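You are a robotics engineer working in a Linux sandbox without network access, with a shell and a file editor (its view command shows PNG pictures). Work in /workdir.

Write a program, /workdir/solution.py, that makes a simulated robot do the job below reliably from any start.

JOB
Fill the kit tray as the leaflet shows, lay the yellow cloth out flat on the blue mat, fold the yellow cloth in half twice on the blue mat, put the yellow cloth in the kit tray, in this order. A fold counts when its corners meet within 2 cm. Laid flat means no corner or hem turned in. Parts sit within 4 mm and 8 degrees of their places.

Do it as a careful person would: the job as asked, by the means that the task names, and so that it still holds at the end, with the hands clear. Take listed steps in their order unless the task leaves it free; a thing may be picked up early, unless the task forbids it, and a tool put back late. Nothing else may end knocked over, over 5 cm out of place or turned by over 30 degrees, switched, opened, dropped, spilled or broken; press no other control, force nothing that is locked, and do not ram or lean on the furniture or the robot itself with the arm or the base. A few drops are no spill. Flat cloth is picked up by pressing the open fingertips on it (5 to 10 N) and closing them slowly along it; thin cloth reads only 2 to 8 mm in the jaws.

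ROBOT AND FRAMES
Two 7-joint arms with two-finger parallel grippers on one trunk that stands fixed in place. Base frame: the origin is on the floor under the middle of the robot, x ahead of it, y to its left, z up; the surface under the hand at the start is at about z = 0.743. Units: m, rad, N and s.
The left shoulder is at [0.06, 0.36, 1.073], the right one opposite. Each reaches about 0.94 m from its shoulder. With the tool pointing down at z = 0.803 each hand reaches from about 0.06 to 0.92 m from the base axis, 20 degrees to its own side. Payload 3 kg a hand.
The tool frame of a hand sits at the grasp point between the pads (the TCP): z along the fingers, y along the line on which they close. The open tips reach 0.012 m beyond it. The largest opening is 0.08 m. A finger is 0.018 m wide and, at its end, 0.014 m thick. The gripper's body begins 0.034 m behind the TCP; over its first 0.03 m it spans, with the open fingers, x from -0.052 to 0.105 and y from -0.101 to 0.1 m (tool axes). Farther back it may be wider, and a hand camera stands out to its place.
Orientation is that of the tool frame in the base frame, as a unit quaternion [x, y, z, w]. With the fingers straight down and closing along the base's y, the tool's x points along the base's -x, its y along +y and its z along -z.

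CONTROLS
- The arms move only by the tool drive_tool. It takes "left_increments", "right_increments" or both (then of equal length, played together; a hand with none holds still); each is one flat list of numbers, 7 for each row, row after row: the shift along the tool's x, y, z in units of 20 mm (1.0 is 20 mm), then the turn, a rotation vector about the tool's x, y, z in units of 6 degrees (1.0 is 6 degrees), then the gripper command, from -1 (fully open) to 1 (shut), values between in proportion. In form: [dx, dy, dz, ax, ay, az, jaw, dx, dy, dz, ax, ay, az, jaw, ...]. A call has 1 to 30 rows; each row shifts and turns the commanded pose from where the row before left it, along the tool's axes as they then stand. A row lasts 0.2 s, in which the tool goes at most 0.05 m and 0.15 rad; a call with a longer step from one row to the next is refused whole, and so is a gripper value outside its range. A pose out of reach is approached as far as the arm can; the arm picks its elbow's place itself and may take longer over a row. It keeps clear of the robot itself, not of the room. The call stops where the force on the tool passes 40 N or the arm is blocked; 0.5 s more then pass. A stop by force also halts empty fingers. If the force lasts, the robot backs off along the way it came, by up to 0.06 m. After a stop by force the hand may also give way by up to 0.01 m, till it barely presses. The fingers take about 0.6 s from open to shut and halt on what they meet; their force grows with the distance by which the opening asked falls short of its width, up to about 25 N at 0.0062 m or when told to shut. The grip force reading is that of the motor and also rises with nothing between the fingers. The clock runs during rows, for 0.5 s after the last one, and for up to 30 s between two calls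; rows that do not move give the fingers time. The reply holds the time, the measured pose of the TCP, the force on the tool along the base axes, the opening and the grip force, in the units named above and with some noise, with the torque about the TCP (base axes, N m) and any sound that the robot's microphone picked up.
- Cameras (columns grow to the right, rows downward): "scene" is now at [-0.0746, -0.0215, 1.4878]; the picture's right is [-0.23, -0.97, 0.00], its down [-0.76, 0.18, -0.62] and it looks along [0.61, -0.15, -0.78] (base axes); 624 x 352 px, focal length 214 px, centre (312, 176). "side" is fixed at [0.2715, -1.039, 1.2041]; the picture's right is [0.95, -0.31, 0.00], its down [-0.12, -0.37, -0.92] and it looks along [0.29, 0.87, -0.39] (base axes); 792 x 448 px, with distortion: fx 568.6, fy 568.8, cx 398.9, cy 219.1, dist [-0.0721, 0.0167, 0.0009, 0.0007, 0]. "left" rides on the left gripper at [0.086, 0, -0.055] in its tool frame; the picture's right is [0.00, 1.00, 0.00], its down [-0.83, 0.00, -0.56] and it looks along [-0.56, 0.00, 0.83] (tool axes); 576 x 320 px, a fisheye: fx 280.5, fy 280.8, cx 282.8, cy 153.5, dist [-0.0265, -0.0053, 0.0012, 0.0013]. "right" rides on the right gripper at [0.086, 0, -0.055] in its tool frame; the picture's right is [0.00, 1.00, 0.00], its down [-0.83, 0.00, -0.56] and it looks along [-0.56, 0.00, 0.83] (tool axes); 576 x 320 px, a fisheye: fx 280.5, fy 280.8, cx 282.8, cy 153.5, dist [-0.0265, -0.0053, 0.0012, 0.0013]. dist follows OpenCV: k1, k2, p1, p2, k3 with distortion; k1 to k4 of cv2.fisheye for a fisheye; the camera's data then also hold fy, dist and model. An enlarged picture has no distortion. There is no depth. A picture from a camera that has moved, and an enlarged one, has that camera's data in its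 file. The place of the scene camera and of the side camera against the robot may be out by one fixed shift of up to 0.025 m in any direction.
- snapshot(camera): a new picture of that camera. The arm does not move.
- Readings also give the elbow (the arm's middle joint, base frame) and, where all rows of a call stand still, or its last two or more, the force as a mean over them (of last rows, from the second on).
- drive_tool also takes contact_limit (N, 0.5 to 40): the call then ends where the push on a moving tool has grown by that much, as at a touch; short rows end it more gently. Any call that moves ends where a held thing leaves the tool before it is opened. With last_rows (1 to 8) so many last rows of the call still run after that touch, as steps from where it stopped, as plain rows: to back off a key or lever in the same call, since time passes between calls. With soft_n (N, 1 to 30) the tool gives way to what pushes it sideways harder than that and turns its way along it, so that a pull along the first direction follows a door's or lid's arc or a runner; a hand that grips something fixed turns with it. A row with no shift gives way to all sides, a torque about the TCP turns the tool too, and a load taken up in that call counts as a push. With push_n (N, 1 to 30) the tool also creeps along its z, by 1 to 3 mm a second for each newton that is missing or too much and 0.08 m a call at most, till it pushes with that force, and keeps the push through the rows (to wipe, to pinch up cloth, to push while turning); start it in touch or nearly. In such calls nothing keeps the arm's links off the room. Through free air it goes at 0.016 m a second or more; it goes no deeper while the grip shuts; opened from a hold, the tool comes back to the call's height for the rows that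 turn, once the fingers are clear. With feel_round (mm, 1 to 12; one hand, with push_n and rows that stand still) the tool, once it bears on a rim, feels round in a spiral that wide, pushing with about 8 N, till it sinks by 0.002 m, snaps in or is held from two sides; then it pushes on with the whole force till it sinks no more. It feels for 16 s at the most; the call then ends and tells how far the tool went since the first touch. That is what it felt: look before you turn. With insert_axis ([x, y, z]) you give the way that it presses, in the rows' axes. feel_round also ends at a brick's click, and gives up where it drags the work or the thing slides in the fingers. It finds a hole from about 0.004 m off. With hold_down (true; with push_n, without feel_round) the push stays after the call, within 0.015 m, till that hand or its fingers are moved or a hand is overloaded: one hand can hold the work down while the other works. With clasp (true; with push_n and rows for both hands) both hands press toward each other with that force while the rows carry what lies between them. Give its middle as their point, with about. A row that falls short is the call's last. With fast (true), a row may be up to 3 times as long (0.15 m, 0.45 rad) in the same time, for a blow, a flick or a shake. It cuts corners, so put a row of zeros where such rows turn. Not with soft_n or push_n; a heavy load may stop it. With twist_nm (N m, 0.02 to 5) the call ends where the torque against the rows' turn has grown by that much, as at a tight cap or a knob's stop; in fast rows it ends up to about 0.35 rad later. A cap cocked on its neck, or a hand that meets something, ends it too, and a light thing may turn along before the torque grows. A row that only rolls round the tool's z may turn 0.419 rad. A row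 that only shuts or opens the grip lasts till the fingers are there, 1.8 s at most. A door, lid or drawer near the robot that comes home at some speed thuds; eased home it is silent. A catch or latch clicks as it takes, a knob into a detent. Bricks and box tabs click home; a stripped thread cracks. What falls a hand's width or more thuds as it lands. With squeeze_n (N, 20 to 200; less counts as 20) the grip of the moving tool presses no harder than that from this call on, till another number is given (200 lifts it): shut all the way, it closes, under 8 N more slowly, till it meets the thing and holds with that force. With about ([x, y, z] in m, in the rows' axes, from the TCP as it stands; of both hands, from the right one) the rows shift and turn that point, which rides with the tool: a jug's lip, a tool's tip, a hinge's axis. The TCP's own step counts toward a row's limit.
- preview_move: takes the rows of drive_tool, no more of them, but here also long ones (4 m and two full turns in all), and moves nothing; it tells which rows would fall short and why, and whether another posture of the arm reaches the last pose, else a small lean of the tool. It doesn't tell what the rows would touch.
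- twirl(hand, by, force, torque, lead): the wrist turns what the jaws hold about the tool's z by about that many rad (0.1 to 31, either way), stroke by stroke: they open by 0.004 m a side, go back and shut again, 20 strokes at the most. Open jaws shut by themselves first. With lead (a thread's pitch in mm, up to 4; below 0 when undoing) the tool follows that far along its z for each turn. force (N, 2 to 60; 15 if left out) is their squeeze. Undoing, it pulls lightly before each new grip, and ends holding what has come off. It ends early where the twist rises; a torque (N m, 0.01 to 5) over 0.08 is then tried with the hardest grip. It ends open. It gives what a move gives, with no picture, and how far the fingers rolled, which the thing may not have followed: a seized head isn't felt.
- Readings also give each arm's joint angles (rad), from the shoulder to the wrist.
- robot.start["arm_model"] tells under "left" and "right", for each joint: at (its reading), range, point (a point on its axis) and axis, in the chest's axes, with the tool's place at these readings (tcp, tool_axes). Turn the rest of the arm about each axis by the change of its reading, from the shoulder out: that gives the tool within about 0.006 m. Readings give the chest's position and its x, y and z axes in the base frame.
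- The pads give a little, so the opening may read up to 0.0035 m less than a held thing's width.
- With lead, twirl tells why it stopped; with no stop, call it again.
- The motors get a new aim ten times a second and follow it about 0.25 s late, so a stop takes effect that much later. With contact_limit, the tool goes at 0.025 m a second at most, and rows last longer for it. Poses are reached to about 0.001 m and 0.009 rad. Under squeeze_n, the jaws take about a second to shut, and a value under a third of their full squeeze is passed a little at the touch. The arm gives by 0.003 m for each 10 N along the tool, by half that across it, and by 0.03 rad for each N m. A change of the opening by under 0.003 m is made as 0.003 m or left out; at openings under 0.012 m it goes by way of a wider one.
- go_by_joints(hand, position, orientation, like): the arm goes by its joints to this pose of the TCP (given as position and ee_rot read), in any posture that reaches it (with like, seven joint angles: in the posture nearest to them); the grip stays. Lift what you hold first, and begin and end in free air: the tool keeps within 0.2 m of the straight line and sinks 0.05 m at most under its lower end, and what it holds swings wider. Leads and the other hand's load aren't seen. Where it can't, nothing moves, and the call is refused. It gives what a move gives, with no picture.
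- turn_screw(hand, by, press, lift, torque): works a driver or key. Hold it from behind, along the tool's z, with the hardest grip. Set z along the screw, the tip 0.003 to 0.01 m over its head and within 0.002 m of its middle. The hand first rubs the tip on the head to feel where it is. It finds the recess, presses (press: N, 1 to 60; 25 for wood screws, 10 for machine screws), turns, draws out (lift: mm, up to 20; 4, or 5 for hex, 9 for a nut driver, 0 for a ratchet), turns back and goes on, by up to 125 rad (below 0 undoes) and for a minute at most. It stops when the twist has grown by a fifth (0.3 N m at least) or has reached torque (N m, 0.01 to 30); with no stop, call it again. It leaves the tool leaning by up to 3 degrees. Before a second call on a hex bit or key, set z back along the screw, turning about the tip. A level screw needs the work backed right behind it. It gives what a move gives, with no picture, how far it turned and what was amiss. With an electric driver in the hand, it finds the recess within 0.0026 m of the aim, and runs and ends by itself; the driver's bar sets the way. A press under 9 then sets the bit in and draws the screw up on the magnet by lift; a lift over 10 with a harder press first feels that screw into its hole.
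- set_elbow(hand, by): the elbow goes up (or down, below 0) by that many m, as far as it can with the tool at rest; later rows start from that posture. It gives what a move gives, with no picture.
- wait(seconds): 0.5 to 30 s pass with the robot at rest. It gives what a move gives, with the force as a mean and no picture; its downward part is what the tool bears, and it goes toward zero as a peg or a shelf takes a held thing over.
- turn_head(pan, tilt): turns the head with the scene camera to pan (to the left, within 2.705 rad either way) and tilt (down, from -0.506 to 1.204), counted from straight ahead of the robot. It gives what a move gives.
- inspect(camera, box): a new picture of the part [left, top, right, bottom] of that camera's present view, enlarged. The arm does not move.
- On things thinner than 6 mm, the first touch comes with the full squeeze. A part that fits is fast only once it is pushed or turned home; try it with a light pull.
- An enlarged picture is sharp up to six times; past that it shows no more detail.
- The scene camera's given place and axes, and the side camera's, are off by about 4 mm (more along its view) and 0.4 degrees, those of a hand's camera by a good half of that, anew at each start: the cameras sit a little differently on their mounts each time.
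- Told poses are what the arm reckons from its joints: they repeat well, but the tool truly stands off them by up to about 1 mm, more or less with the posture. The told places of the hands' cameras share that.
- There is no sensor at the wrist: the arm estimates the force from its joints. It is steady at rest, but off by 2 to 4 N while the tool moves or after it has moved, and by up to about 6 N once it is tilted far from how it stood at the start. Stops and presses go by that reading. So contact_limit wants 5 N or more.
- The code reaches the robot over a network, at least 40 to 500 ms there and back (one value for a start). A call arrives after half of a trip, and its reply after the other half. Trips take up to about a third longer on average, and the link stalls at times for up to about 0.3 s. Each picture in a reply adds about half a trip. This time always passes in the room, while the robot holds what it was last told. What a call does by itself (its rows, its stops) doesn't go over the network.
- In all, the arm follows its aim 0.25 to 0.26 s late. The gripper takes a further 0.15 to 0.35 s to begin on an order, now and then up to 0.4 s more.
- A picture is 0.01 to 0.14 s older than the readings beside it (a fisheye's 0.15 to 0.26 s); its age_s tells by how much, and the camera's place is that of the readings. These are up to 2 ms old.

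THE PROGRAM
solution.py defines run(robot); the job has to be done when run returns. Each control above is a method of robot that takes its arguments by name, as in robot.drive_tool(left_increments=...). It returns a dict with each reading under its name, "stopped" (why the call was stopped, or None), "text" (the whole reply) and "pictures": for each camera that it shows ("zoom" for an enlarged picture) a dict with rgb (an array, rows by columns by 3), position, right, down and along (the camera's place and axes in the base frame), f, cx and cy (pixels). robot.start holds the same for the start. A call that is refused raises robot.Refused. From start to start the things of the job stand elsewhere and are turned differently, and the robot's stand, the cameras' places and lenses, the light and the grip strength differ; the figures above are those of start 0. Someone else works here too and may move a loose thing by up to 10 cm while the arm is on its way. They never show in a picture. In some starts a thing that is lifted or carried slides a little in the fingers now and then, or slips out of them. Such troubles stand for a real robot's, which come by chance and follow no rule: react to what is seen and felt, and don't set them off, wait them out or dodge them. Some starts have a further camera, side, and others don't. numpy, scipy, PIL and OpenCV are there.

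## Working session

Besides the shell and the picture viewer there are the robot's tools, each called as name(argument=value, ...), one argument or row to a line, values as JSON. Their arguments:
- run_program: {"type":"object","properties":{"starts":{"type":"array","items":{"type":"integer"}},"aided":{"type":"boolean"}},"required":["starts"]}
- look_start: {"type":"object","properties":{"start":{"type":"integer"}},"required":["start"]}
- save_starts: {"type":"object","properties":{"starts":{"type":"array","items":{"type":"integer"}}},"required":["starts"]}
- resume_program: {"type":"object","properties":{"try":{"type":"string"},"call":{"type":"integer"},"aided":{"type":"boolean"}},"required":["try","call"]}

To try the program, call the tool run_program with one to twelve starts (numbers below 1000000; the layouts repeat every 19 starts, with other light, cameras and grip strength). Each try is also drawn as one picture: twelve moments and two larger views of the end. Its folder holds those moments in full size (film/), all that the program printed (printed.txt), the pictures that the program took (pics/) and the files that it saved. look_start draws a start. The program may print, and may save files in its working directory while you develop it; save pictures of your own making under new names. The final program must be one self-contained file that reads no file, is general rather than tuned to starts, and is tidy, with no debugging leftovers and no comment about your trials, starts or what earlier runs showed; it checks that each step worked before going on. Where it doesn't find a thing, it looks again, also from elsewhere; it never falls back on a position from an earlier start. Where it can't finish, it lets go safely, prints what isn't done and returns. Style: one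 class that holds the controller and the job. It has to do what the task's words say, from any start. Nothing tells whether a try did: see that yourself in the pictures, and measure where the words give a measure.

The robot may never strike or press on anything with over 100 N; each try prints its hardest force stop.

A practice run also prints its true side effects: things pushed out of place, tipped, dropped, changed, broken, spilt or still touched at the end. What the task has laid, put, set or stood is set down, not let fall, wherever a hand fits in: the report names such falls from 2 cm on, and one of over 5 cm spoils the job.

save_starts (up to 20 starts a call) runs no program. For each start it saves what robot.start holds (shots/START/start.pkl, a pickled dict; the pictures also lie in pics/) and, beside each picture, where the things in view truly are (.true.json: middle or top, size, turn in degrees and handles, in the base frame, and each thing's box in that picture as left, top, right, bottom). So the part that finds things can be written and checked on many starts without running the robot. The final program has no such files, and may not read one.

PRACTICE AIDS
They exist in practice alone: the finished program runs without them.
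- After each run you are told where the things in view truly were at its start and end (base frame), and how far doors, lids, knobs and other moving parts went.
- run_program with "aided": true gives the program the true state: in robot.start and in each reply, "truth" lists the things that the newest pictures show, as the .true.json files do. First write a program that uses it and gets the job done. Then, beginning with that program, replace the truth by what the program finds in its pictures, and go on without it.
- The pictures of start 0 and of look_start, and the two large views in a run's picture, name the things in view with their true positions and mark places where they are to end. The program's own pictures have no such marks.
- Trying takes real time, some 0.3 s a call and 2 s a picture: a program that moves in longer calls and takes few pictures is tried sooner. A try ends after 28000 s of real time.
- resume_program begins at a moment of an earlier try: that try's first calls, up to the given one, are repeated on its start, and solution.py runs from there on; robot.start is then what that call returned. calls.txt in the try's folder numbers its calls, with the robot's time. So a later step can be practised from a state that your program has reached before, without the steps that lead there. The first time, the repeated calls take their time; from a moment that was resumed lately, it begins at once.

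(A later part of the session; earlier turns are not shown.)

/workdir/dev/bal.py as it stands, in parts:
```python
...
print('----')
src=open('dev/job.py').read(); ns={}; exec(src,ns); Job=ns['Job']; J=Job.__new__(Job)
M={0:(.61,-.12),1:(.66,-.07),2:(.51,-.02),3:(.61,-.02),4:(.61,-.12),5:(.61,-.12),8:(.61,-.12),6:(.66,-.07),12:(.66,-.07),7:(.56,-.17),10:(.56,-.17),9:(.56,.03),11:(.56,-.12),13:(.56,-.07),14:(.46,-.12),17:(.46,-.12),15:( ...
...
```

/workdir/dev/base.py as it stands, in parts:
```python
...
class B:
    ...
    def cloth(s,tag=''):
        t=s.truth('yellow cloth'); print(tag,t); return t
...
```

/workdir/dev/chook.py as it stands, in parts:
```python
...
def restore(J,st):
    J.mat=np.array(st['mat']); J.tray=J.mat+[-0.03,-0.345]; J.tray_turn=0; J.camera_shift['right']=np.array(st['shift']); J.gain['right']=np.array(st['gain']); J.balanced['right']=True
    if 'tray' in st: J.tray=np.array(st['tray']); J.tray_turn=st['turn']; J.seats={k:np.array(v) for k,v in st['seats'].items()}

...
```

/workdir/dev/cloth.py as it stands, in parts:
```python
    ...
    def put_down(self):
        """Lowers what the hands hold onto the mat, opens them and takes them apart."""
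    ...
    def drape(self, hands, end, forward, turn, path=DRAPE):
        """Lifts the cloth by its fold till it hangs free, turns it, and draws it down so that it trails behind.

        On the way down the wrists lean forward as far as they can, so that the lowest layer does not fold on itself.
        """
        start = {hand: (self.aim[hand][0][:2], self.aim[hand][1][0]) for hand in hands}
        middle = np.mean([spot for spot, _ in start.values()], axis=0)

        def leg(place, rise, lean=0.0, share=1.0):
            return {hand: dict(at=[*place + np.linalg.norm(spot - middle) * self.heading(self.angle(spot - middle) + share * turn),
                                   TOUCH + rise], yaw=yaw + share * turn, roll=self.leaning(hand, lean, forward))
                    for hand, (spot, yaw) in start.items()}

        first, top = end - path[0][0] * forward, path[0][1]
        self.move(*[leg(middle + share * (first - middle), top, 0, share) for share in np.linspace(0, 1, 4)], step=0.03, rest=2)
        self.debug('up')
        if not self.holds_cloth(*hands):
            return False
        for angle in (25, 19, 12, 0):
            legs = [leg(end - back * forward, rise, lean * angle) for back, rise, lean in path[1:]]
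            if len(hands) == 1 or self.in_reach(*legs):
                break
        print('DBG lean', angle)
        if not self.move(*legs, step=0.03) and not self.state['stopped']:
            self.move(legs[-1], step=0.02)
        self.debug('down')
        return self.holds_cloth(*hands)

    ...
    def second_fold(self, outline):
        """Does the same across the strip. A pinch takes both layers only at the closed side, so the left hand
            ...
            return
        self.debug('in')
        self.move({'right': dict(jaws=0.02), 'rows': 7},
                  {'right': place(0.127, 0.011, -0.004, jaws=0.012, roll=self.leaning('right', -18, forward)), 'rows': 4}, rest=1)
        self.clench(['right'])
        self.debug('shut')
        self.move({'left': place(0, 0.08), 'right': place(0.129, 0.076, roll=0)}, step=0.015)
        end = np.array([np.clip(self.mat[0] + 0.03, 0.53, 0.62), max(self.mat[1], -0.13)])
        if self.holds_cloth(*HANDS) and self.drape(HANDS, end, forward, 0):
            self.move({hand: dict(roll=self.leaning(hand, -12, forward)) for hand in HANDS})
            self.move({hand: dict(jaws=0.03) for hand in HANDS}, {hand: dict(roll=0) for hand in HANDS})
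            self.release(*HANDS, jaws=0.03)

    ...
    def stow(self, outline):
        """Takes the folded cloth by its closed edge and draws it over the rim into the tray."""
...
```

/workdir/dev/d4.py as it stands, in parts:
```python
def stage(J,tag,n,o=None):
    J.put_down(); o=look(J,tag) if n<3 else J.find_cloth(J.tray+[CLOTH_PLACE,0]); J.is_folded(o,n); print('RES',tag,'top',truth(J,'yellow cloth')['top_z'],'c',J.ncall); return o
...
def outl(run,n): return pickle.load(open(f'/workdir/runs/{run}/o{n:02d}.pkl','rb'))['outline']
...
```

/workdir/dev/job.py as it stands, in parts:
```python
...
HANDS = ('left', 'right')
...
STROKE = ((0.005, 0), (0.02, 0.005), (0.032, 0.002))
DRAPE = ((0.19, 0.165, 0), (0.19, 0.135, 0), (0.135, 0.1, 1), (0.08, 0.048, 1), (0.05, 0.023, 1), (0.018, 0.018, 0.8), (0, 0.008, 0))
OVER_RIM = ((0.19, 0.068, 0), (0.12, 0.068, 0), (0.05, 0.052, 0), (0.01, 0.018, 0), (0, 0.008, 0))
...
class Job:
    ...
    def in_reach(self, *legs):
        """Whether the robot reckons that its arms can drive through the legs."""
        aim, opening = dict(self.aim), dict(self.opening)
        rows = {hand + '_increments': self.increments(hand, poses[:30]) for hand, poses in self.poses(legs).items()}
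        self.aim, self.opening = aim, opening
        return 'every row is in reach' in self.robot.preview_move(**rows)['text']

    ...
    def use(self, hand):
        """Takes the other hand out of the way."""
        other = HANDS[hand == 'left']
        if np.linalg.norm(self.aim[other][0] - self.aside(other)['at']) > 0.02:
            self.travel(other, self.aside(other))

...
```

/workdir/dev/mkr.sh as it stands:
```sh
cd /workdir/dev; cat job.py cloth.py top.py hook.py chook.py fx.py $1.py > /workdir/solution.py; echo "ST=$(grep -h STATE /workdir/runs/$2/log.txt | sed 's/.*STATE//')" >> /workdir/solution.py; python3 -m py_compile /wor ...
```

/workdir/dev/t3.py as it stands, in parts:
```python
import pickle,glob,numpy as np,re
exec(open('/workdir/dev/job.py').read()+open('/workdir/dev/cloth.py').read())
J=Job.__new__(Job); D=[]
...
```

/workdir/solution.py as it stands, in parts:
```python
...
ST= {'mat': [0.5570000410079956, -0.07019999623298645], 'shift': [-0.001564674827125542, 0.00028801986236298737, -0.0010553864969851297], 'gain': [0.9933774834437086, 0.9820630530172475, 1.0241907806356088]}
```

```bash
cd /workdir; for d in $(ls -d runs/144_start*); do echo "== ${d##*start}"; grep -E 'DBG (up|down|strip|landed|shut)|RES f|CORNERS|folded [123]' $d/log.txt | cut -c1-190 | head -22; done
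```

```text
== 77
 RES flat 0.96 288 407 t 334 c 132
 folded 1 0.2688 0.2967 0.948 [-5.  2.  0.  4.] [262. 296. 250. 286.]
 RES f1 F [251, 255] c 146
 CORNERS 1 124 -153 z9 | -131 -139 z0 | -122 152 z0 | 129 141 z7
 RES flat 0.99 286 411 t 419 c 173
   DBG up fwd [18. 14.  7. -2.] side [-154. -146.  139.  142.] z [33. 50. 33. 32.] gap 297 [0.0019, 0.0019]
   DBG down fwd [-127. -109. -124. -131.] side [-156. -151.  140.  142.] z [0. 2. 0. 0.] gap 298 [0.0019, 0.0019]
 folded 1 0.1526 0.3009 0.893 [ 1. -0.  5.  3.] [297. 147. 294. 133.]
 RES f1 T [6, 10] c 190
 CORNERS 1 120 -91 z1 | 118 -81 z0 | -118 89 z0 | -120 83 z1
   DBG strip fwd [ 151.  144. -148. -146.] side [ 2.  9. -2. -8.] z [1. 0. 0. 1.]
   DBG landed fwd [ 141.  128. -137. -136.] side [-27. -22. -35. -40.] z [0. 0. 0. 0.] gap 278 [0.0016, 0.05]
 folded 2 0.1582 0.2804 0.839 [ 1.  1.  1. -1.] [279. 147. 252. 128.]
 RES f2 F [281] c 225
 CORNERS 2 114 -85 z0 | 108 -73 z0 | -110 82 z0 | -112 76 z1
 folded 1 0.1582 0.2804 0.839 [ 1.  1.  1. -1.] [279. 147. 252. 128.]
 RES f1 F [6, 13] c 225
 CORNERS 1 114 -85 z0 | 108 -73 z0 | -110 82 z0 | -112 76 z1
   DBG strip fwd [ 143.  131. -138. -136.] side [ 3.  9. -3. -9.] z [0. 0. 0. 1.]
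   DBG landed fwd [ 125.  109. -106. -103.] side [-30. -24. -57. -62.] z [0. 0. 0. 1.] gap 233 [0.0022, 0.05]
== 78
== 79
== 80
== 81
 RES flat 0.99 289 410 t 396 c 160
   DBG up fwd [14.  8. -0. 13.] side [-148.  145.  147. -137.] z [35. 34. 39. 36.] gap 296 [0.0021, 0.0021]
   DBG down fwd [-124.  -94. -121. -127.] side [-148.  146.  147. -140.] z [ 0. -1.  0.  0.] gap 296 [0.0021, 0.0021]
 folded 1 0.1457 0.2979 0.965 [4. 3. 2. 5.] [299. 143. 291. 140.]
 RES f1 T [8, 27] c 177
 CORNERS 1 115 -95 z0 | -102 104 z0 | -120 83 z0 | 107 -91 z0
   DBG strip fwd [ 141.  150. -145. -146.] side [-6. -4. 19. -9.] z [0. 0. 0. 0.]
   DBG shut fwd [ 113.  120. -116. -109.] side [-73. -71. -49. -78.] z [1. 2. 0. 0.] gap 237 [0.0024, 0.0021]
   DBG up fwd [ -5.  -3.  -5. -18.] side [-63. -48. -47. -78.] z [47. 12. 30. 47.] gap 34 [0.0024, 0.0021]
   DBG down fwd [-111. -139. -126. -107.] side [-77. -58. -56. -89.] z [4. 0. 2. 0.] gap 45 [0.0024, 0.0021]
   DBG landed fwd [-115. -141. -128. -113.] side [-75. -55. -52. -87.] z [4. 0. 2. 1.] gap 43 [0.0304, 0.0301]
 folded 2 0.1581 0.1637 0.871 [24.  3.  2.  4.] [163. 142. 143. 159.]
 RES f2 F [43] c 218
 CORNERS 2 -6 20 z0 | 5 14 z2 | -2 -22 z1 | 2 -11 z4
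 folded 1 0.1581 0.1637 0.871 [24.  3.  2.  4.] [163. 142. 143. 159.]
 RES f1 F [12, 13] c 220
 CORNERS 1 -6 20 z0 | 5 14 z2 | -2 -22 z1 | 2 -11 z4
== 82
 RES flat 0.98 289 404 t 340 c 142
   DBG up fwd [13.  3.  6. 18.] side [-152.  143.  144. -146.] z [34. 47. 32. 36.] gap 297 [0.0018, 0.0018]
   DBG down fwd [-131. -118. -128. -123.] side [-155.  143.  144. -151.] z [0. 2. 2. 0.] gap 298 [0.0018, 0.0021]
 folded 1 0.1473 0.2978 0.965 [ 2.  1.  3. -0.] [296. 147. 290. 142.]
 RES f1 T [6, 8] c 159
 CORNERS 1 117 -93 z0 | -114 93 z2 | -120 87 z2 | 117 -87 z0
   DBG strip fwd [ 150.  146. -149. -148.] side [-1.  3. -5.  3.] z [0. 0. 2. 2.]
   DBG shut fwd [ 118.  118. -123. -115.] side [-72. -69. -79. -75.] z [0. 0. 1. 3.] gap 241 [0.0024, 0.0028]
   DBG up fwd [  7. -11. -14. -24.] side [-69. -59. -76. -82.] z [41. 28. 30. 51.] gap 33 [0.0024, 0.0028]
   DBG down fwd [ -95. -125. -126. -111.] side [-87. -62. -86. -89.] z [0. 0. 2. 5.] gap 39 [0.0024, 0.0028]
   DBG landed fwd [ -95. -125. -126. -113.] side [-88. -62. -86. -89.] z [0. 0. 2. 5.] gap 40 [0.0304, 0.0297]
 folded 2 0.1546 0.1554 0.911 [9. 6. 5. 6.] [159. 138. 145. 156.]
 RES f2 T [40] c 203
 CORNERS 2 12 -17 z0 | -3 -7 z5 | -11 2 z2 | 3 21 z0
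 folded 1 0.1546 0.1554 0.911 [9. 6. 5. 6.] [159. 138. 145. 156.]
 RES f1 F [13, 18] c 205
 CORNERS 1 12 -17 z0 | -3 -7 z5 | -11 2 z2 | 3 21 z0
== 83
 RES flat 0.95 282 391 t 481 c 195
   DBG up fwd [  5.  -1.   7. -23.] side [-149.  125.  147. -129.] z [55. 33. 35. 37.] gap 296 [0.0024, 0.0024]
   DBG down fwd [-101. -128. -130. -130.] side [-161.  125.  152. -133.] z [ 5.  3.  0. 12.] gap 314 [0.0024, 0.0024]
 folded 1 0.1469 0.3046 0.959 [0. 5. 3. 5.] [302. 144. 294. 147.]
 RES f1 T [18, 25] c 214
 CORNERS 1 132 -80 z5 | -112 71 z1 | -126 83 z0 | 107 -73 z16
   DBG strip fwd [ 130.  154. -133. -151.] side [  8.  18. -13. -12.] z [16.  5.  1.  0.]
   DBG landed fwd [  96.  125.  -97. -110.] side [-45. -44. -65. -62.] z [19.  5.  0.  0.] gap 235 [0.0018, 0.0498]
 folded 2 0.1593 0.2494 0.861 [-1.  8.  2.  3.] [231. 151. 251. 141.]
 RES f2 F [235] c 251
 CORNERS 2 101 -66 z5 | -85 52 z1 | -94 63 z0 | 79 -50 z18
 folded 1 0.1593 0.2494 0.861 [-1.  8.  2.  3.] [231. 151. 251. 141.]
 RES f1 F [14, 27] c 251
 CORNERS 1 101 -66 z5 | -85 52 z1 | -94 63 z0 | 79 -50 z18
== 84
 RES flat 0.97 285 402 t 380 c 139
   DBG up fwd [  4.   9.  -5. -32.] side [ 140. -146. -138.  146.] z [37. 36. 34. 61.] gap 295 [0.002, 0.0022]
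   DBG down fwd [-123. -123. -130. -108.] side [ 142. -151. -138.  156.] z [0. 0. 0. 2.] gap 307 [0.002, 0.0022]
 folded 1 0.1444 0.3011 0.957 [ 6. -1.  3.  2.] [294. 142. 290. 142.]
 RES f1 T [12, 19] c 158
 CORNERS 1 -111 82 z0 | 118 -93 z0 | 106 -90 z1 | -112 101 z2
   DBG strip fwd [ 139.  151. -139. -151.] side [-6. -1. -4. 11.] z [1. 0. 0. 2.]
   DBG landed fwd [ 124.  134. -117. -130.] side [-42. -39. -58. -44.] z [0. 0. 0. 2.] gap 264 [0.002, 0.0497]
 folded 2 0.1449 0.2631 0.925 [10. -2.  4.  2.] [257. 141. 250. 147.]
 RES f2 F [265] c 193
 CORNERS 2 -101 64 z0 | 107 -75 z0 | 98 -72 z0 | -104 83 z2
 folded 1 0.1449 0.2631 0.925 [10. -2.  4.  2.] [257. 141. 250. 147.]
 RES f1 F [9, 19] c 193
 CORNERS 1 -101 64 z0 | 107 -75 z0 | 98 -72 z0 | -104 83 z2
   DBG strip fwd [ 122.  131. -120. -134.] side [  4.   7. -12.   1.] z [0. 0. 0. 2.]
   DBG shut fwd [ 96. 104. -89. -94.] side [-51. -48. -67. -62.] z [0. 0. 0. 1.] gap 199 [0.0025, 0.0034]
   DBG up fwd [ 26.   3.  -6. -16.] side [-61. -50. -67. -61.] z [62. 52. 62. 65.] gap 42 [0.0025, 0.0034]
   DBG down fwd [-66. -99. -96. -97.] side [-66. -49. -68. -66.] z [0. 1. 0. 3.] gap 37 [0.0027, 0.0034]
   DBG landed fwd [ -68. -102.  -98. -101.] side [-66. -50. -71. -70.] z [0. 1. 0. 1.] gap 38 [0.0297, 0.0295]
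 folded 2 0.1469 0.1503 0.945 [7. 1. 2. 5.] [148. 139. 141. 149.]
 RES f2 T [37] c 229
 CORNERS 2 -8 -2 z0 | 0 17 z1 | 19 -14 z0 | -10 0 z1
== 85
 RES flat 0.98 272 398 t 475 c 193
   DBG up fwd [ 22. -10. -10.  -3.] side [-136. -142.  148.  148.] z [49. 36. 31. 47.] gap 291 [0.0115, 0.0024]
   DBG down fwd [-103. -129. -133. -110.] side [-136. -142.  148.  139.] z [ 0. 19.  7. 10.] gap 290 [0.0115, 0.0024]
 folded 1 0.1499 0.3044 0.95 [ 5. -1. -2.  1.] [302. 139. 291. 145.]
 RES f1 T [16, 17] c 212
 CORNERS 1 115 -80 z0 | 104 -95 z23 | -117 87 z19 | -101 89 z7
   DBG strip fwd [ 141.  141. -135. -146.] side [-11.   7.   7.  -4.] z [23.  0.  7. 19.]
   DBG shut fwd [ 109.  116. -109. -113.] side [-70. -70. -51. -66.] z [15.  0.  7. 13.] gap 228 [0.0025, 0.0034]
   DBG up fwd [ 24. -13. -18. -19.] side [-72. -68. -68. -82.] z [56. 37. 45. 54.] gap 44 [0.0025, 0.0034]
   DBG down fwd [ -76. -124. -124. -112.] side [-56. -78. -73. -86.] z [ 0.  2.  2. 13.] gap 52 [0.0027, 0.0034]
   DBG landed fwd [ -76. -124. -124. -113.] side [-57. -77. -73. -86.] z [ 0.  2.  3. 13.] gap 52 [0.0298, 0.0304]
 folded 2 0.1509 0.1604 0.933 [10.  1.  6.  1.] [164. 146. 150. 137.]
 RES f2 T [52] c 248
 CORNERS 2 -14 6 z2 | 35 -8 z0 | -11 -7 z13 | -11 9 z3
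 folded 1 0.1509 0.1604 0.933 [10.  1.  6.  1.] [164. 146. 150. 137.]
 RES f1 F [4, 14] c 250
 CORNERS 1 -14 6 z2 | 35 -8 z0 | -11 -7 z13 | -11 9 z3
== 86
 RES flat 0.96 266 395 t 392 c 147
   DBG up fwd [ 13. -16.  -1.  24.] side [ 144. -139. -133.  134.] z [36. 31. 32. 45.] gap 284 [0.0021, 0.0021]
   DBG down fwd [-130. -131. -123. -129.] side [ 144. -141. -130.  139.] z [ 0. 15. 11.  0.] gap 285 [0.0021, 0.0021]
 folded 1 0.1474 0.2986 0.957 [-1. -7.  3.  1.] [278. 143. 297. 145.]
 RES f1 T [5, 13] c 164
 CORNERS 1 -112 84 z0 | 112 -90 z8 | 107 -77 z6 | -107 82 z0
   DBG strip fwd [ 144.  133. -136. -141.] side [-2.  5. -1. -2.] z [8. 6. 0. 0.]
   DBG shut fwd [  97.   89. -114. -114.] side [-80. -73. -72. -74.] z [7. 4. 0. 0.] gap 211 [0.0021, 0.0036]
   DBG up fwd [27. 20. 19. -1.] side [-89. -77. -64. -80.] z [65. 64. 43. 50.] gap 29 [0.0021, 0.0036]
   DBG down fwd [ -92. -104. -110. -110.] side [-91. -81. -76. -93.] z [ 0.  0.  4. 12.] gap 24 [0.0021, 0.0033]
   DBG landed fwd [ -93. -103. -112. -111.] side [-91. -81. -77. -93.] z [ 0.  0.  4. 13.] gap 24 [0.03, 0.0303]
 folded 2 0.1489 0.1515 0.959 [6. 1. 5. 3.] [151. 145. 149. 144.]
 RES f2 T [23] c 202
 CORNERS 2 -9 -1 z13 | 5 -11 z0 | 4 2 z0 | 0 11 z4
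   DBG shut fwd [-110. -121. -126. -126.] side [-94. -84. -79. -95.] z [ 0.  0.  2. 12.] gap 22 [0.0042]
   DBG up fwd [-114. -130. -130. -132.] side [-56. -41. -38. -52.] z [0. 0. 0. 5.] gap 24 [0.0021]
   DBG down fwd [-109. -125. -126. -125.] side [-72. -58. -56. -68.] z [-3. -3. -3.  3.] gap 23 [0.0021]
 folded 3 0.1496 0.1525 0.86 [13.  1.  0.  6.] [156. 105. 141. 168.]
 RES f3 F [21] c 225
 CORNERS 3 -4 3 z3 | -7 -11 z-3 | 4 3 z-3 | 7 4 z-3
== 87
 RES flat 0.99 286 406 t 417 c 168
   DBG up fwd [ 0. -4.  7. 18.] side [-151.  142.  150. -142.] z [33. 31. 32. 40.] gap 301 [0.0022, 0.0021]
   DBG down fwd [-130. -132. -127. -128.] side [-150.  143.  152. -146.] z [0. 7. 0. 0.] gap 302 [0.0022, 0.0021]
 folded 1 0.1469 0.3023 0.979 [ 4.  1.  2. -0.] [300. 145. 296. 146.]
 RES f1 T [4, 11] c 185
 CORNERS 1 117 -92 z0 | -113 85 z7 | -118 95 z0 | 115 -88 z0
   DBG strip fwd [ 149.  145. -152. -142.] side [-1.  1.  2. -3.] z [0. 0. 0. 7.]
   DBG shut fwd [ 117.  120. -127. -115.] side [-68. -62. -58. -61.] z [0. 0. 0. 7.] gap 247 [0.0029, 0.0025]
   DBG up fwd [ 29.   3. -22.  -4.] side [-72.  -6. -15. -63.] z [50.  9.  4. 49.] gap 76 [0.0029, 0.0025]
   DBG down fwd [-108. -136. -152. -113.] side [-83. -17. -38. -69.] z [ 8. 11.  1.  3.] gap 72 [0.0029, 0.0025]
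   DBG landed fwd [-109. -139. -153. -114.] side [-84. -19. -41. -69.] z [ 8. 11.  1.  3.] gap 71 [0.0298, 0.0304]
 folded 2 0.167 0.173 0.808 [30.  3.  2. -3.] [134. 140. 137. 163.]
 RES f2 F [70] c 220
 CORNERS 2 -3 -36 z8 | 1 -21 z3 | -11 24 z1 | 12 32 z11
 folded 1 0.167 0.173 0.808 [30.  3.  2. -3.] [134. 140. 137. 163.]
 RES f1 F [15, 25] c 220
 CORNERS 1 -3 -36 z8 | 1 -21 z3 | -11 24 z1 | 12 32 z11
== 88
 RES flat 0.98 286 410 t 333 c 124
   DBG up fwd [ 2.  5. 20.  5.] side [ 150.  142. -146. -145.] z [32. 32. 40. 34.] gap 296 [0.0019, 0.0019]
   DBG down fwd [-131. -126. -128. -132.] side [ 151.  145. -148. -145.] z [1. 0. 0. 2.] gap 300 [0.0019, 0.0019]
 folded 1 0.1492 0.2995 0.965 [3. 2. 2. 1.] [299. 147. 292. 144.]
 RES f1 T [5, 5] c 141
 CORNERS 1 -112 100 z2 | -108 96 z0 | 112 -98 z0 | 107 -98 z3
   DBG strip fwd [ 146.  149. -145. -150.] side [-11.  -8.   9.  10.] z [3. 0. 0. 2.]
   DBG shut fwd [ 108.  112. -116. -121.] side [-79. -77. -62. -62.] z [3. 0. 0. 2.] gap 233 [0.0032, 0.0032]
   DBG up fwd [  2.  -8. -10. -25.] side [-79. -70. -72. -76.] z [49. 38. 41. 45.] gap 27 [0.0034, 0.0032]
   DBG down fwd [ -91. -108. -109. -113.] side [-88. -86. -84. -89.] z [0. 4. 5. 5.] gap 22 [0.0034, 0.0032]
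   DBG landed fwd [ -93. -110. -111. -115.] side [-89. -86. -85. -90.] z [0. 4. 5. 7.] gap 21 [0.0304, 0.0302]
 folded 2 0.1501 0.151 0.967 [4. 1. 2. 3.] [149. 145. 148. 150.]
 RES f2 T [21] c 177
 CORNERS 2 -6 3 z7 | -1 4 z5 | 0 3 z4 | 9 -10 z0
   DBG shut fwd [-106. -123. -123. -126.] side [-91. -87. -87. -90.] z [0. 5. 6. 8.] gap 20 [0.0038]
   DBG up fwd [-103. -119. -120. -121.] side [-73. -67. -66. -69.] z [0. 5. 6. 7.] gap 18 [0.0035]
   DBG down fwd [-136. -137. -136. -135.] side [-62. -63. -64. -66.] z [ 2.  9. 10. 12.] gap 4 [0.0037]
 folded 3 0.1508 0.1513 0.964 [2. 1. 1. 4.] [145. 147. 148. 152.]
 RES f3 T [4] c 201
 CORNERS 3 -2 -1 z12 | 0 0 z10 | 0 1 z9 | 1 0 z2
```

```bash
cd /workdir; cat dev/y.py | head -120; cat dev/chook.py
```

```text
def stage(J,tag,n,o=None):
    J.put_down(); o=look(J,tag) if n<3 else J.find_cloth(J.tray+[CLOTH_PLACE,0]); J.is_folded(o,n); print('RES',tag,'top',truth(J,'yellow cloth')['top_z'],'c',J.ncall); return o
def rp(J,tag,box=(183,90,383,290)): prof(J,f"{tag} {J.width('right')}",['right'],box)
def dbg(J,tag):
    _dbg(J,tag); rp(J,tag)
CLOSEUPS=False
def fr(J,tag,f):
    k=own(J); a=k[:,:2]@J.heading(f); b=k[:,:2]@J.heading(f+90); D=np.linalg.norm(k[:,None,:2]-k[None,:,:2],axis=2).max()
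    print('DBG',tag,'fwd',np.round(1000*(a-a.mean())),'side',np.round(1000*(b-b.mean())),'z',np.round(1000*(k[:,2]-.744)),'gap',round(1000*D),[J.width(h) for h in HANDS])
def dl(J,tag,pic=True):
    k=own(J); D=np.linalg.norm(k[:,None,:2]-k[None,:,:2],axis=2)
    print('DBG',tag,'d01 d23 d12 d03',[round(1000*D[i,j]) for i,j in((0,1),(2,3),(1,2),(0,3))],'z',np.round(1000*(k[:,2]-.744)),[J.width(h) for h in HANDS])
    if pic: prof(J,tag,['right'],(163,60,403,300))
def frame(J,o):
    near_right, far_right, far_left, near_left = J.square(o, STRIP_TURN)[0]
    forward = J.unit(far_right + far_left - near_right - near_left); direction = J.angle(forward) + 90; along = J.heading(direction)
    return (near_left + far_left) / 2 - EDGE * along, direction, along, forward
def grab(J,rise,jaws=0.05,lift=0.04,back=0.124,drop=0.0):
    restore(J,ST); J.opening['right']=0.05; direction=J.aim['right'][1][0]; along=J.heading(direction); forward=J.heading(direction-90); spot=J.aim['left'][0][:2].copy()
    J.aim['left']=(J.aim['left'][0],(direction-180,10,0),J.aim['left'][2])
    P=lambda b,r,**m: dict(at=[*spot-b*along,TOUCH+r],**m)
    J.move({'left':P(0,lift),'right':P(back,0.055,pitch=10,jaws=jaws)},dict({'right':P(back,rise)},step=0.01),step=0.02,rest=1); rp(J,'in')
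    J.move({'right':dict(jaws=0.012),'rows':8},rest=1); J.clench(['right']); rp(J,'shut'); dl(J,'shut',False)
    J.move({'left':P(0,0.08),'right':P(back+0.002,0.078-drop)},step=0.015)
    st={h:J.aim[h][0][:2] for h in HANDS}; mid=np.mean(list(st.values()),0); end=np.array([0.59,-0.07])
    leg=lambda b,r:{h:dict(at=[*end-b*forward+p-mid,TOUCH+max(r-drop*(h=='right'),0.008)]) for h,p in st.items()}
    J.move({h:J.raised(h,TOUCH+0.165-drop*(h=='right')) for h in HANDS},leg(0.18,0.165),step=0.03,rest=2); hf(J,'up',forward)
    J.move(*[leg(*p) for p in DRAPE[1:]]); hf(J,'down',forward); rp(J,'down')
def outl(run,n): return pickle.load(open(f'/workdir/runs/{run}/o{n:02d}.pkl','rb'))['outline']
def gl(J,tag,f,pic=True):
    k=own(J); D=np.linalg.norm(k[:,None,:2]-k[None,:,:2],axis=2).max(); m=J.position('right')[:2]
    print('DBG',tag,'fwd',np.round(1000*(k[:,:2]-m)@f),'side',np.round(1000*(k[:,:2]-m)@J.heading(J.angle(f)+90)),'z',np.round(1000*(k[:,2]-.744)),'gap',round(1000*D),J.width('right'),J.position('right')[2])
    if pic: rp(J,tag)
def bite2(J,spot,inward,jaws,lean,force,last=0.014,shift=0.005):
    yaw=J.angle(inward)-90; f=-inward
    J.touch({'right':(spot-inward*jaws/2,yaw,jaws)},lean*inward)
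    leg=lambda rows,o:{'right':dict(at=[*spot-o/2*inward,J.aim['right'][0][2]],jaws=o),'rows':rows}
    J.move(leg(5,jaws),push_n=force); gl(J,'press',f)
    mid=(jaws+last)/2; n=int((jaws-last)/0.0066)
    J.move(leg(n,mid),rest=1,push_n=force); gl(J,'half',f)
    J.move(leg(n,last),rest=2,push_n=force); gl(J,'pushed',f)
    J.clench(['right'],shift*inward); gl(J,'shut',f)
    J.move({'right':dict(J.raised('right',TOUCH+0.008),roll=0)},step=0.004); gl(J,'lift',f)
    return yaw
def totray(J,yaw,turn=-90,ahead=0.047):
    forward=J.heading(turn); end=J.tray+[CLOTH_PLACE,0]+ahead*forward; J.fw=forward
    J.drape(['right'],end,forward,turn+90-yaw,OVER_RIM)
    J.move({'right':dict(jaws=0.05)},{'right':dict(at=[*end+0.007*forward,TOUCH+0.008])},step=0.005); J.move({'right':J.raised('right',0.85)},step=0.02); stage(J,'T',3)
def letstand(J,forward,jaws=0.03,ahead=0.004):
    sp={h:J.aim[h][0][:2] for h in HANDS}; L=lambda a,r,**k:{h:dict(at=[*p+a*forward,TOUCH+r],**k) for h,p in sp.items()}
    J.move(dict(L(0,0.008,jaws=jaws),rows=3),dict(L(0,0.008),rows=2),L(ahead,0.04),dict(L(ahead,0.14),step=0.03),step=0.008)
def regrip(J,spot,inward,jaws=0.04,rise=0.006):
    yaw=J.angle(inward)-90; f=-inward; L=lambda r,**k:{'right':dict(at=[*spot,TOUCH+r],**k)}
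    J.move({'right':J.raised('right',0.85)},L(0.1,yaw=yaw,pitch=0,roll=0,jaws=jaws),L(0.035),dict(L(rise),step=0.008),step=0.05,rest=1); gl(J,'in',f)
    J.move({'right':dict(jaws=0.012),'rows':6},rest=1); J.clench(['right']); gl(J,'shut',f)
    return yaw
def rolled(J,path,forward,end,log=True):
    st={h:J.aim[h][0][:2] for h in HANDS}; mid=np.mean(list(st.values()),0)
    for b,r,ro in path:
        leg={h:dict(at=[*end-b*forward+p-mid,TOUCH+r],roll=-ro*float(np.sign(J.heading(J.aim[h][1][0]+90)@forward))) for h,p in st.items()}
        ok=J.move(leg,step=0.03)
        if log: hf(J,f'{b} {r} {ro} {ok}',forward)
ARC = ((0.09, 0.08), (0.25, 0.24), (0.5, 0.38), (0.8, 0.25), (0.96, 0.07), (1, 0.01))
def order(J,f):
    k=own(J); a=k[:,:2]@f; J.ord=list(np.argsort(a)); J.k0=k[J.ord[2:],:2].mean(0); J.ff=f
def cl(J,tag,pic=False):
    k=own(J)[J.ord]; f=J.ff; D=np.linalg.norm(k[:,None]-k[None],axis=2).max(); m=J.k0
    print('DBG',tag,'fwd',np.round(1000*(k[:,:2]-m)@f),'side',np.round(1000*(k[:,:2]-m)@J.heading(J.angle(f)+90)),'z',np.round(1000*(k[:,2]-.744)),'gap3',round(1000*D),J.width('right'),'c',J.ncall)
    if pic: rp(J,tag,(153,60,413,320))
def classic(J,o,inset=0.06,bite=0.039,lean=2.5,hem=None,arc=ARC,turn=STRIP_TURN,land=True):
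    nr,fr,fl,nl=J.square(o,turn)[0]; a=fr+inset*J.unit(fl-fr); b=nr+inset*J.unit(nl-nr); d=J.unit(b-a); order(J,d); cl(J,'strip')
    yaw=J.nearest(J.angle(d)-90,50); J.d=d
    if not J.bite({'right':(a+bite*d,yaw,bite+0.011)},d,7,lean): return
    cl(J,'bit',True)
    start,end=J.aim['right'][0][:2],b-(hem or bite-0.002)*d; span=np.linalg.norm(end-start)
    legs=[{'right':dict(at=[*start+s*(end-start),TOUCH+0.006+r*span],roll=0)} for s,r in arc]
    J.move(*legs[:3],step=0.02,rest=1); cl(J,'top',True); J.move(*legs[3:],step=0.02,rest=1); cl(J,'down',True)
    if land: J.land(['right'],d,3); cl(J,'landed')
def sweep(J,corner,out,flap=0.024,base=0.0036,jaws=0.0):
    yaw=J.nearest(J.angle(out),50); L=lambda b,r,**k:{'right':dict(at=[*corner-b*out,TOUCH+base+r],**k)}
    J.move({'right':J.raised('right',0.82)},L(3*flap+0.009,0.06,yaw=yaw,pitch=0,roll=0,jaws=jaws),dict(L(3*flap+0.009,0.002),step=0.02),step=0.05)
    J.move(*[L(i*flap+0.009,r*flap) for i,r in UNROLL[1:]],step=0.006)
    J.move({'right':{},'rows':5},push_n=6); J.move({'right':J.raised('right',0.82)})
def comb(J,forward,force=4,pull=0.03,inset=0.035):
    along=J.heading(J.angle(forward)+90); O=J.aim['left'][0][:2].copy(); k=own(J)[:,:2].mean(0); diag=J.unit(O-k); p=k+inset*1.4*diag
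    J.move({'right':dict(jaws=0.03)},rest=1); J.move({'right':J.raised('right',0.81)},step=0.02)
    J.move({'right':dict(at=[*p,0.80],jaws=0,pitch=0)},dict({'right':dict(at=[*p,TOUCH+0.007])},step=0.01)); hf(J,'over',forward)
    J.move({'right':{},'rows':6},push_n=force,hold_down=True); hf(J,'pressed',forward)
    for i in (1,2):
        J.move({'left':dict(at=[*O+i*pull*diag,J.aim['left'][0][2]])},step=0.005,rest=1); hf(J,f'pulled {J.state["left_contact_force"]}',forward)
    J.release(*HANDS,jaws=0.03)
def tug(J,p,d,steps=3,each=0.009,force=3,jaws=0.05,base=0.004):
    yaw=J.nearest(J.angle(d),50); L=lambda a,z,**k:{'right':dict(at=[*p+a*d,z],**k)}
    J.move({'right':J.raised('right',0.82)},L(0,0.82,yaw=yaw,pitch=0,roll=0,jaws=jaws),dict(L(0,TOUCH+0.015),step=0.02),dict(L(0,TOUCH+base+0.001),step=0.005),step=0.05)
    J.move({'right':{},'rows':6},push_n=force)
    for i in range(steps):
        J.move(L((i+1)*each,J.aim['right'][0][2]),step=0.003,rest=1,push_n=force); cl(J,f'tug {J.position("right")[2]} {J.state["right_contact_force"]}')
    J.move({'right':J.raised('right',0.82)}); cl(J,'tugged')
def opinch(J,O,out,inset=0.024,jaws=0.06,force=5,last=0.016):
    yaw=J.nearest(J.angle(out),130); p=O-inset*out; f=out
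    J.touch({'right':(p,yaw,jaws)}); J.move({'right':{},'rows':5},push_n=force); gl(J,'press',f)
    J.move({'right':dict(jaws=last),'rows':8},rest=2,push_n=force); gl(J,'closed',f)
    J.clench(['right']); gl(J,'shut',f); return yaw
def totray2(J,yaw,turn=-60,ahead=0.08,path=((0.22,0.055),(0.06,0.055),(0,0.006))):
    forward=J.heading(turn); end=J.tray+[CLOTH_PLACE,0]+ahead*forward; J.fw=forward
    J.drape(['right'],end,forward,J.nearest(turn-yaw,0),path); sidecam(J,'down',[*end,0.77],0.15,'side')
    J.move({'right':dict(jaws=0.04)},rest=1); J.move({'right':J.raised('right',0.85)},step=0.02); stage(J,'T',3)
def rl(J,h,ro,forward): return -ro*float(np.sign(J.heading(J.aim[h][1][0]+90)@forward))
def grab2(J,rise,ro,path,jaws=0.05,back=0.124,drop=0.008,pics=()):
    restore(J,ST); J.opening['right']=0.05; direction=J.aim['right'][1][0]; along=J.heading(direction); forward=J.heading(direction-90); spot=J.aim['left'][0][:2].copy(); J.order=[0,3,2,1]
    J.aim['left']=(J.aim['left'][0],(direction-180,10,0),J.aim['left'][2])
    P=lambda b,r,**m: dict(at=[*spot-b*along,TOUCH+r],**m)
    J.move({'left':P(0,0.04),'right':P(back,0.055,pitch=10,jaws=jaws)},dict({'right':P(back,rise)},step=0.01),step=0.02,rest=1)
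    J.move({'right':dict(jaws=0.02),'rows':6},{'right':dict(at=J.aim['right'][0]+[*-0.012*np.sin(np.radians(-ro))*forward,0.004],jaws=0.012,roll=rl(J,'right',ro,forward)),'rows':4},rest=1); J.clench(['right']); rp(J,'shut'); hf(J,'shut',forward)
    J.move({'left':P(0,0.08),'right':P(back+0.002,0.078-drop)},step=0.015)
    st={h:J.aim[h][0][:2] for h in HANDS}; mid=np.mean(list(st.values()),0); end=np.array([0.61,-0.09])
    leg=lambda b,r,ro:{h:dict(at=[*end-b*forward+p-mid,TOUCH+r-drop*(h=='right')*(r>0.06)],roll=rl(J,h,ro,forward)) for h,p in st.items()}
    J.move({h:J.raised(h,TOUCH+0.165-drop*(h=='right')) for h in HANDS},leg(path[0][0],0.165,0),step=0.03,rest=2); hf(J,'up',forward); sidecam(J,'up',J.position('right')-[0,0,0.07],0.11,'side')
    for i,p in enumerate(path):
        J.move(leg(*p),step=0.03); hf(J,f'{p}',forward)

Job.nv=0; Job.tag=''
def spread(t):
    k=np.array(t['own_corners'])[:,:2]; D=np.linalg.norm(k[:,None]-k[None],axis=2)
    return [round(D[i,j]*1000) for i,j in((0,1),(2,3),(1,2),(0,3),(0,2),(1,3))]
_outline=Job.outline
def outline(self,pic,centre,*a,**k):
    r=_outline(self,pic,centre,*a,**k); t=truth(self,'yellow cloth'); c=self.mat+[0,0.04] if abs(centre[1]-self.mat[1])<0.2 else centre
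    self.dc=c; g=self.grid(c,0.27,0.001); im=np.ascontiguousarray(np.uint8(np.clip(self.plan(pic,g,CLOTH_TOP),0,255))[::-1,::-1,::-1])
    if t:
        for i,kk in enumerate(t['own_corners']): q=px(self,kk); cv2.circle(im,q,4,(0,0,255),1); cv2.putText(im,str(i),(q[0]+6,q[1]),0,0.9,(0,0,255),2)
    area=0 if r is None else cv2.contourArea(np.float32(r))/0.09
    self.nv+=1; cv2.putText(im,f"{self.nv} {self.tag} {area:.2f}",(5,32),0,1.1,(255,255,255),2); self.im=im; cv2.imwrite(f'v{self.nv:02d}.png',im)
    print(f'VIEW {self.nv} {self.tag} c={self.ncall} area {area:.3f}',t and (t['lies_open'],spread(t),t['top_z']),'j3',self.state['left_joint angles'][2],self.state['right_joint angles'][2])
    pickle.dump(dict(outline=r,truth=t,mat=self.mat,pic={**pic,'rgb':np.uint8(np.clip(pic['rgb'],0,255))}),open(f'o{self.nv:02d}.pkl','wb'))
    return r
Job.outline=outline
def px(J,k): return (int((J.dc[1]+0.27-k[1])*1000),int((J.dc[0]+0.27-k[0])*1000))
_pinch=Job.pinch
def pinch(self,grips,*a,**k):
    if self.nv:
        for h,(p,yaw,jaws) in grips.items(): d=self.heading(yaw+90)*jaws/2; cv2.line(self.im,px(self,p-d),px(self,p+d),(0,255,0),3)
        cv2.imwrite(f'v{self.nv:02d}.png',self.im)
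    r=_pinch(self,grips,*a,**k); print('pinch ->',r,[self.width(h) for h in grips]); return r
Job.pinch=pinch
def clear_parts(J):
    P=[truth(J,c+(' tape' if c==TAPE else ' service')) for c in PARTS]
    J.use('right'); J.find_mat(); J.tray=J.mat+[-0.03,-0.345]; J.tray_turn=0; J.seats={'yellow':J.tray+[0.11,-0.0145]}
    J.calibrate('right',[*J.seats['yellow'],RACK],lambda p,g:J.seat_score(p,'yellow',g),90); J.use('left')
    J.cloth_cells=np.zeros((0,2)); J.parts={c:np.array(t['centre'][:2]) for c,t in zip(PARTS,P) if t}
    for i,c in enumerate(list(J.parts)):
        p=J.parts[c]; yaw=J.free_yaw('left',c); del J.parts[c]; z=0.76 if c==TAPE else 0.774; q=np.array([max(J.mat[0]-0.17,0.36)+0.06*i,J.mat[1]+0.68])
        L=lambda p,z,**k:{'left':dict(at=[*p,z],**k)}
        J.move(L(p,0.86,yaw=yaw,pitch=0,jaws=0.08 if c==TAPE else 0.044),dict(L(p,z),step=0.03),{'left':dict(jaws=0)},step=0.05,rest=2)
        J.move(L(p,0.85),L(np.maximum(p,[0.36,-1]),0.85),L(q,0.85,yaw=-90),L(q,z+0.006),{'left':dict(jaws=0.08)},L(q,0.87),step=0.05)
    print('STATE',dict(mat=J.mat.tolist(),shift=J.camera_shift['right'].tolist(),gain=J.gain['right'].tolist()))
def restore(J,st):
    J.mat=np.array(st['mat']); J.tray=J.mat+[-0.03,-0.345]; J.tray_turn=0; J.camera_shift['right']=np.array(st['shift']); J.gain['right']=np.array(st['gain']); J.balanced['right']=True
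    if 'tray' in st: J.tray=np.array(st['tray']); J.tray_turn=st['turn']; J.seats={k:np.array(v) for k,v in st['seats'].items()}

def look(J,tag):
    J.use('right'); J.tag=tag; o=J.see_cloth(); J.tag=''; return o
def area(o): return cv2.contourArea(np.float32(o))/0.09

def find(J):
    o=look(J,'T1')
    if o is None or o[:,1].mean()>J.mat[1]+0.17:
        c=J.mat+[0.1,0.3] if o is None else o.mean(0); J.use('left'); o=J.see_cloth('left',c-J.mat)
    return o
def state(run):
    import ast
    return ast.literal_eval([l for l in open(f'/workdir/runs/{run}/log.txt') if 'STATE' in l][0].split('STATE')[1].strip())
Job.ns=0
def closeup(J,p,tag,yaw=0,pitch=-10):
    pic=J.close_look('right',[*p,0.745],yaw,pitch,jaws=0.08); im=np.ascontiguousarray(np.uint8(np.clip(pic['rgb'],0,255))[...,::-1]); t=truth(J,'yellow cloth')
    if t:
        for i,k in enumerate(t['own_corners']): q=tuple(int(v) for v in J.project(pic,k)); cv2.circle(im,q,5,(0,0,255),1)
    h,w=im.shape[:2]; s=min(h,w)//3; im=cv2.resize(im[h//2-s:h//2+s,w//2-s:w//2+s],(300,300)); cv2.putText(im,tag,(5,25),0,0.8,(255,255,255),2); J.ns+=1; cv2.imwrite(f's{J.ns:02d}.png',im)
def own(J):
    J.call('snapshot',camera='scene'); t=truth(J,'yellow cloth'); return np.array(t['own_corners'])
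Job.debug=lambda J,tag:None
def sidecam(J,tag,p,half=0.2,cam='scene'):
    sc=dict(J.call('snapshot',camera=cam)['pictures'][cam]); H,W=sc['rgb'].shape[:2]
    p=np.array(p,float); u=J.project(sc,p); r=half/np.linalg.norm(p-sc['position'])*sc['f']
    box=[int(np.clip(v,0,m)) for v,m in zip([u[0]-r,u[1]-r,u[0]+r,u[1]+r],[W,H,W,H])]
    im=np.ascontiguousarray(J.call('inspect',camera=cam,box=box)['pictures']['zoom']['rgb'][...,::-1]); t=truth(J,'yellow cloth')
    h,w=im.shape[:2]; s=min(h,w)//2; im=cv2.resize(im[h//2-s:h//2+s,w//2-s:w//2+s],(400,400))
    cv2.putText(im,tag,(10,24),0,0.8,(0,0,255),2); J.ns+=1; cv2.imwrite(f's{J.ns:02d}.png',im); print(tag,J.position('left'),J.position('right'),t and t['own_corners'])

for _n in ('unroll','smooth','turn_over','unfold'):
    def _w(self,o,*a,_f0=getattr(Job,_n),_n=_n):
        r=_f0(self,o,*a); self.tag=_n[:2]+(str(a[0]) if a else ''); return r
    setattr(Job,_n,_w)
def gaps(J):
    k=np.array(truth(J,'yellow cloth')['own_corners'])[:,:2]; D=np.linalg.norm(k[:,None]-k[None],axis=2)
    return sorted(int(D[i,j]*1000) for i in range(4) for j in range(i))
def show(J,tag,k0=None):
    k=own(J); print('RES',tag,' | '.join('%d %d z%d'%(*(1000*(k[i,:2]-(0 if k0 is None else k0[i,:2]))),1000*(k[i,2]-.744)) for i in range(4))); return k
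def prof(J,tag,hands=HANDS,box=(208,170,358,300)):
    ims=[]
    for h in hands:
        pic=J.call('inspect',camera=h,box=list(box))['pictures']['zoom']; im=np.ascontiguousarray(pic['rgb'][...,::-1]); t=truth(J,'yellow cloth')
        if t:
            for k in t['own_corners']: q=tuple(int(v) for v in np.clip(J.project(pic,k),-999,9999)); cv2.circle(im,q,5,(0,0,255),2)
        im=cv2.resize(im,(460,int(460*im.shape[0]/im.shape[1])),interpolation=cv2.INTER_AREA); ims.append(im[:,::-1] if h=="left" else im)
    im=np.ascontiguousarray(np.vstack([i[40:40+460//len(ims)] if len(ims)>1 else i for i in ims])); cv2.putText(im,tag,(5,24),0,0.8,(0,0,255),2); J.ns+=1; cv2.imwrite(f's{J.ns:02d}.png',im)
```

```bash
cd /workdir; cat dev/d4.py | tail -12; python3 - <<'E'
def rep(f,a,b):
    s=open(f).read(); assert s.count(a)==1,(a,s.count(a)); open(f,'w').write(s.replace(a,b))
rep('dev/job.py',"DRAPE = ((0.19, 0.165, 0), (0.19, 0.135, 0), (0.135, 0.1, 1),","DRAPE = ((0.18, 0.165, 0), (0.18, 0.138, 0), (0.11, 0.103, 0), (0.05, 0.058, 0), (0.015, 0.023, 0), (0, 0.008, 0))\nLEANING = ((0.19, 0.165, 0), (0.19, 0.135, 0), (0.135, 0.1, 1),")
rep('dev/cloth.py',"self.drape(HANDS, end, forward, 0):","self.drape(HANDS, end, forward, 0, LEANING):")
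rep('dev/cloth.py',"if len(hands) == 1 or self.in_reach(*legs):","if path is not LEANING or self.in_reach(*legs):")
E
cp dev/y.py dev/d4.py; cat >> dev/d4.py <<'E'
def dev(J):
    restore(J,ST); J.top=None; del J.top
    o=outl('111_start51',2); J.second_fold(o); o=stage(J,'F2',2); J.stow(o); J.put_down(); J.use('right'); stage(J,'T',3)
E
sh dev/mkr.sh d4 104_start51
```

```text
    J.move({h:J.raised(h,TOUCH+0.165-drop*(h=='right')) for h in HANDS},leg(path[0][0],0.165,0),step=0.03,rest=2); hf(J,'up',forward); sidecam(J,'up',J.position('right')-[0,0,0.07],0.11,'side')
    for i,p in enumerate(path):
        J.move(leg(*p),step=0.03); hf(J,f'{p}',forward)
        if i in pics: rp(J,f'{p[1]}',(153,60,413,320))
    return forward
def pv(J,poses,tag):
    keep=dict(J.aim),dict(J.opening); rows={h+'_increments':J.increments(h,[np.r_[p[h],0.0] for p in poses]) for h in poses[0]}; J.aim,J.opening=keep
    try: t=J.robot.preview_move(**rows)['text']
    except J.robot.Refused as e: t=str(e)
    print('RES',tag,t[:330].replace('\n',' '))
def dev(J):
    restore(J,ST); o=outl('111_start51',1); print('RES',J.fold_and_stow(o)); sidecam(J,'side',[*J.tray,0.76],0.17,'side')
```

resume_program(
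  try="111_start51",
  call=137,
  aided=true,
)

```text
start 51: the program ran to its end; ended at 483 s after 74 calls; force stops 0; side effects: none; picture: runs/153_start51/film.png
truly, at the start (base frame, m): green service fuse middle [0.515, 0.286, 0.765], turned -145.0 degrees; red service fuse middle [0.492, 0.34, 0.765], turned 35.0 degrees; blue service fuse middle [0.385, 0.276, 0.765], turned 121.0 degrees; yellow service fuse middle [0.453, 0.168, 0.765], turned 53.0 degrees; purple tape roll middle [0.441, 0.429, 0.749], turned -129.0 degrees; yellow cloth middle [0.649, 0.293, 0.757], its own corners [[0.666, 0.39, 0.741], [0.646, 0.3, 0.741], [0.603, 0.157, 0.741], [0.578, 0.321, 0.742]], 26% lying open; blue mat top [0.56, -0.07, 0.743], turned -90.0 degrees; kit tray top [0.49, -0.415, 0.744], turned -90.0 degrees
truly, at the end (base frame, m): green service fuse middle [0.558, 0.608, 0.765], turned 135.0 degrees; red service fuse middle [0.502, 0.61, 0.765], turned -20.0 degrees; blue service fuse middle [0.439, 0.609, 0.765], turned 46.0 degrees; yellow service fuse middle [0.381, 0.609, 0.765], turned -16.0 degrees; purple tape roll middle [0.627, 0.608, 0.749], turned 131.0 degrees; yellow cloth middle [0.485, -0.383, 0.748], its own corners [[0.413, -0.312, 0.745], [0.414, -0.345, 0.759], [0.415, -0.306, 0.746], [0.413, -0.307, 0.745]], 27% lying open; blue mat top [0.56, -0.07, 0.743], turned -90.0 degrees; kit tray top [0.49, -0.415, 0.744], turned -90.0 degrees; kit tray middle [0.53, -0.415, 0.76], turned -90.0 degrees
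```

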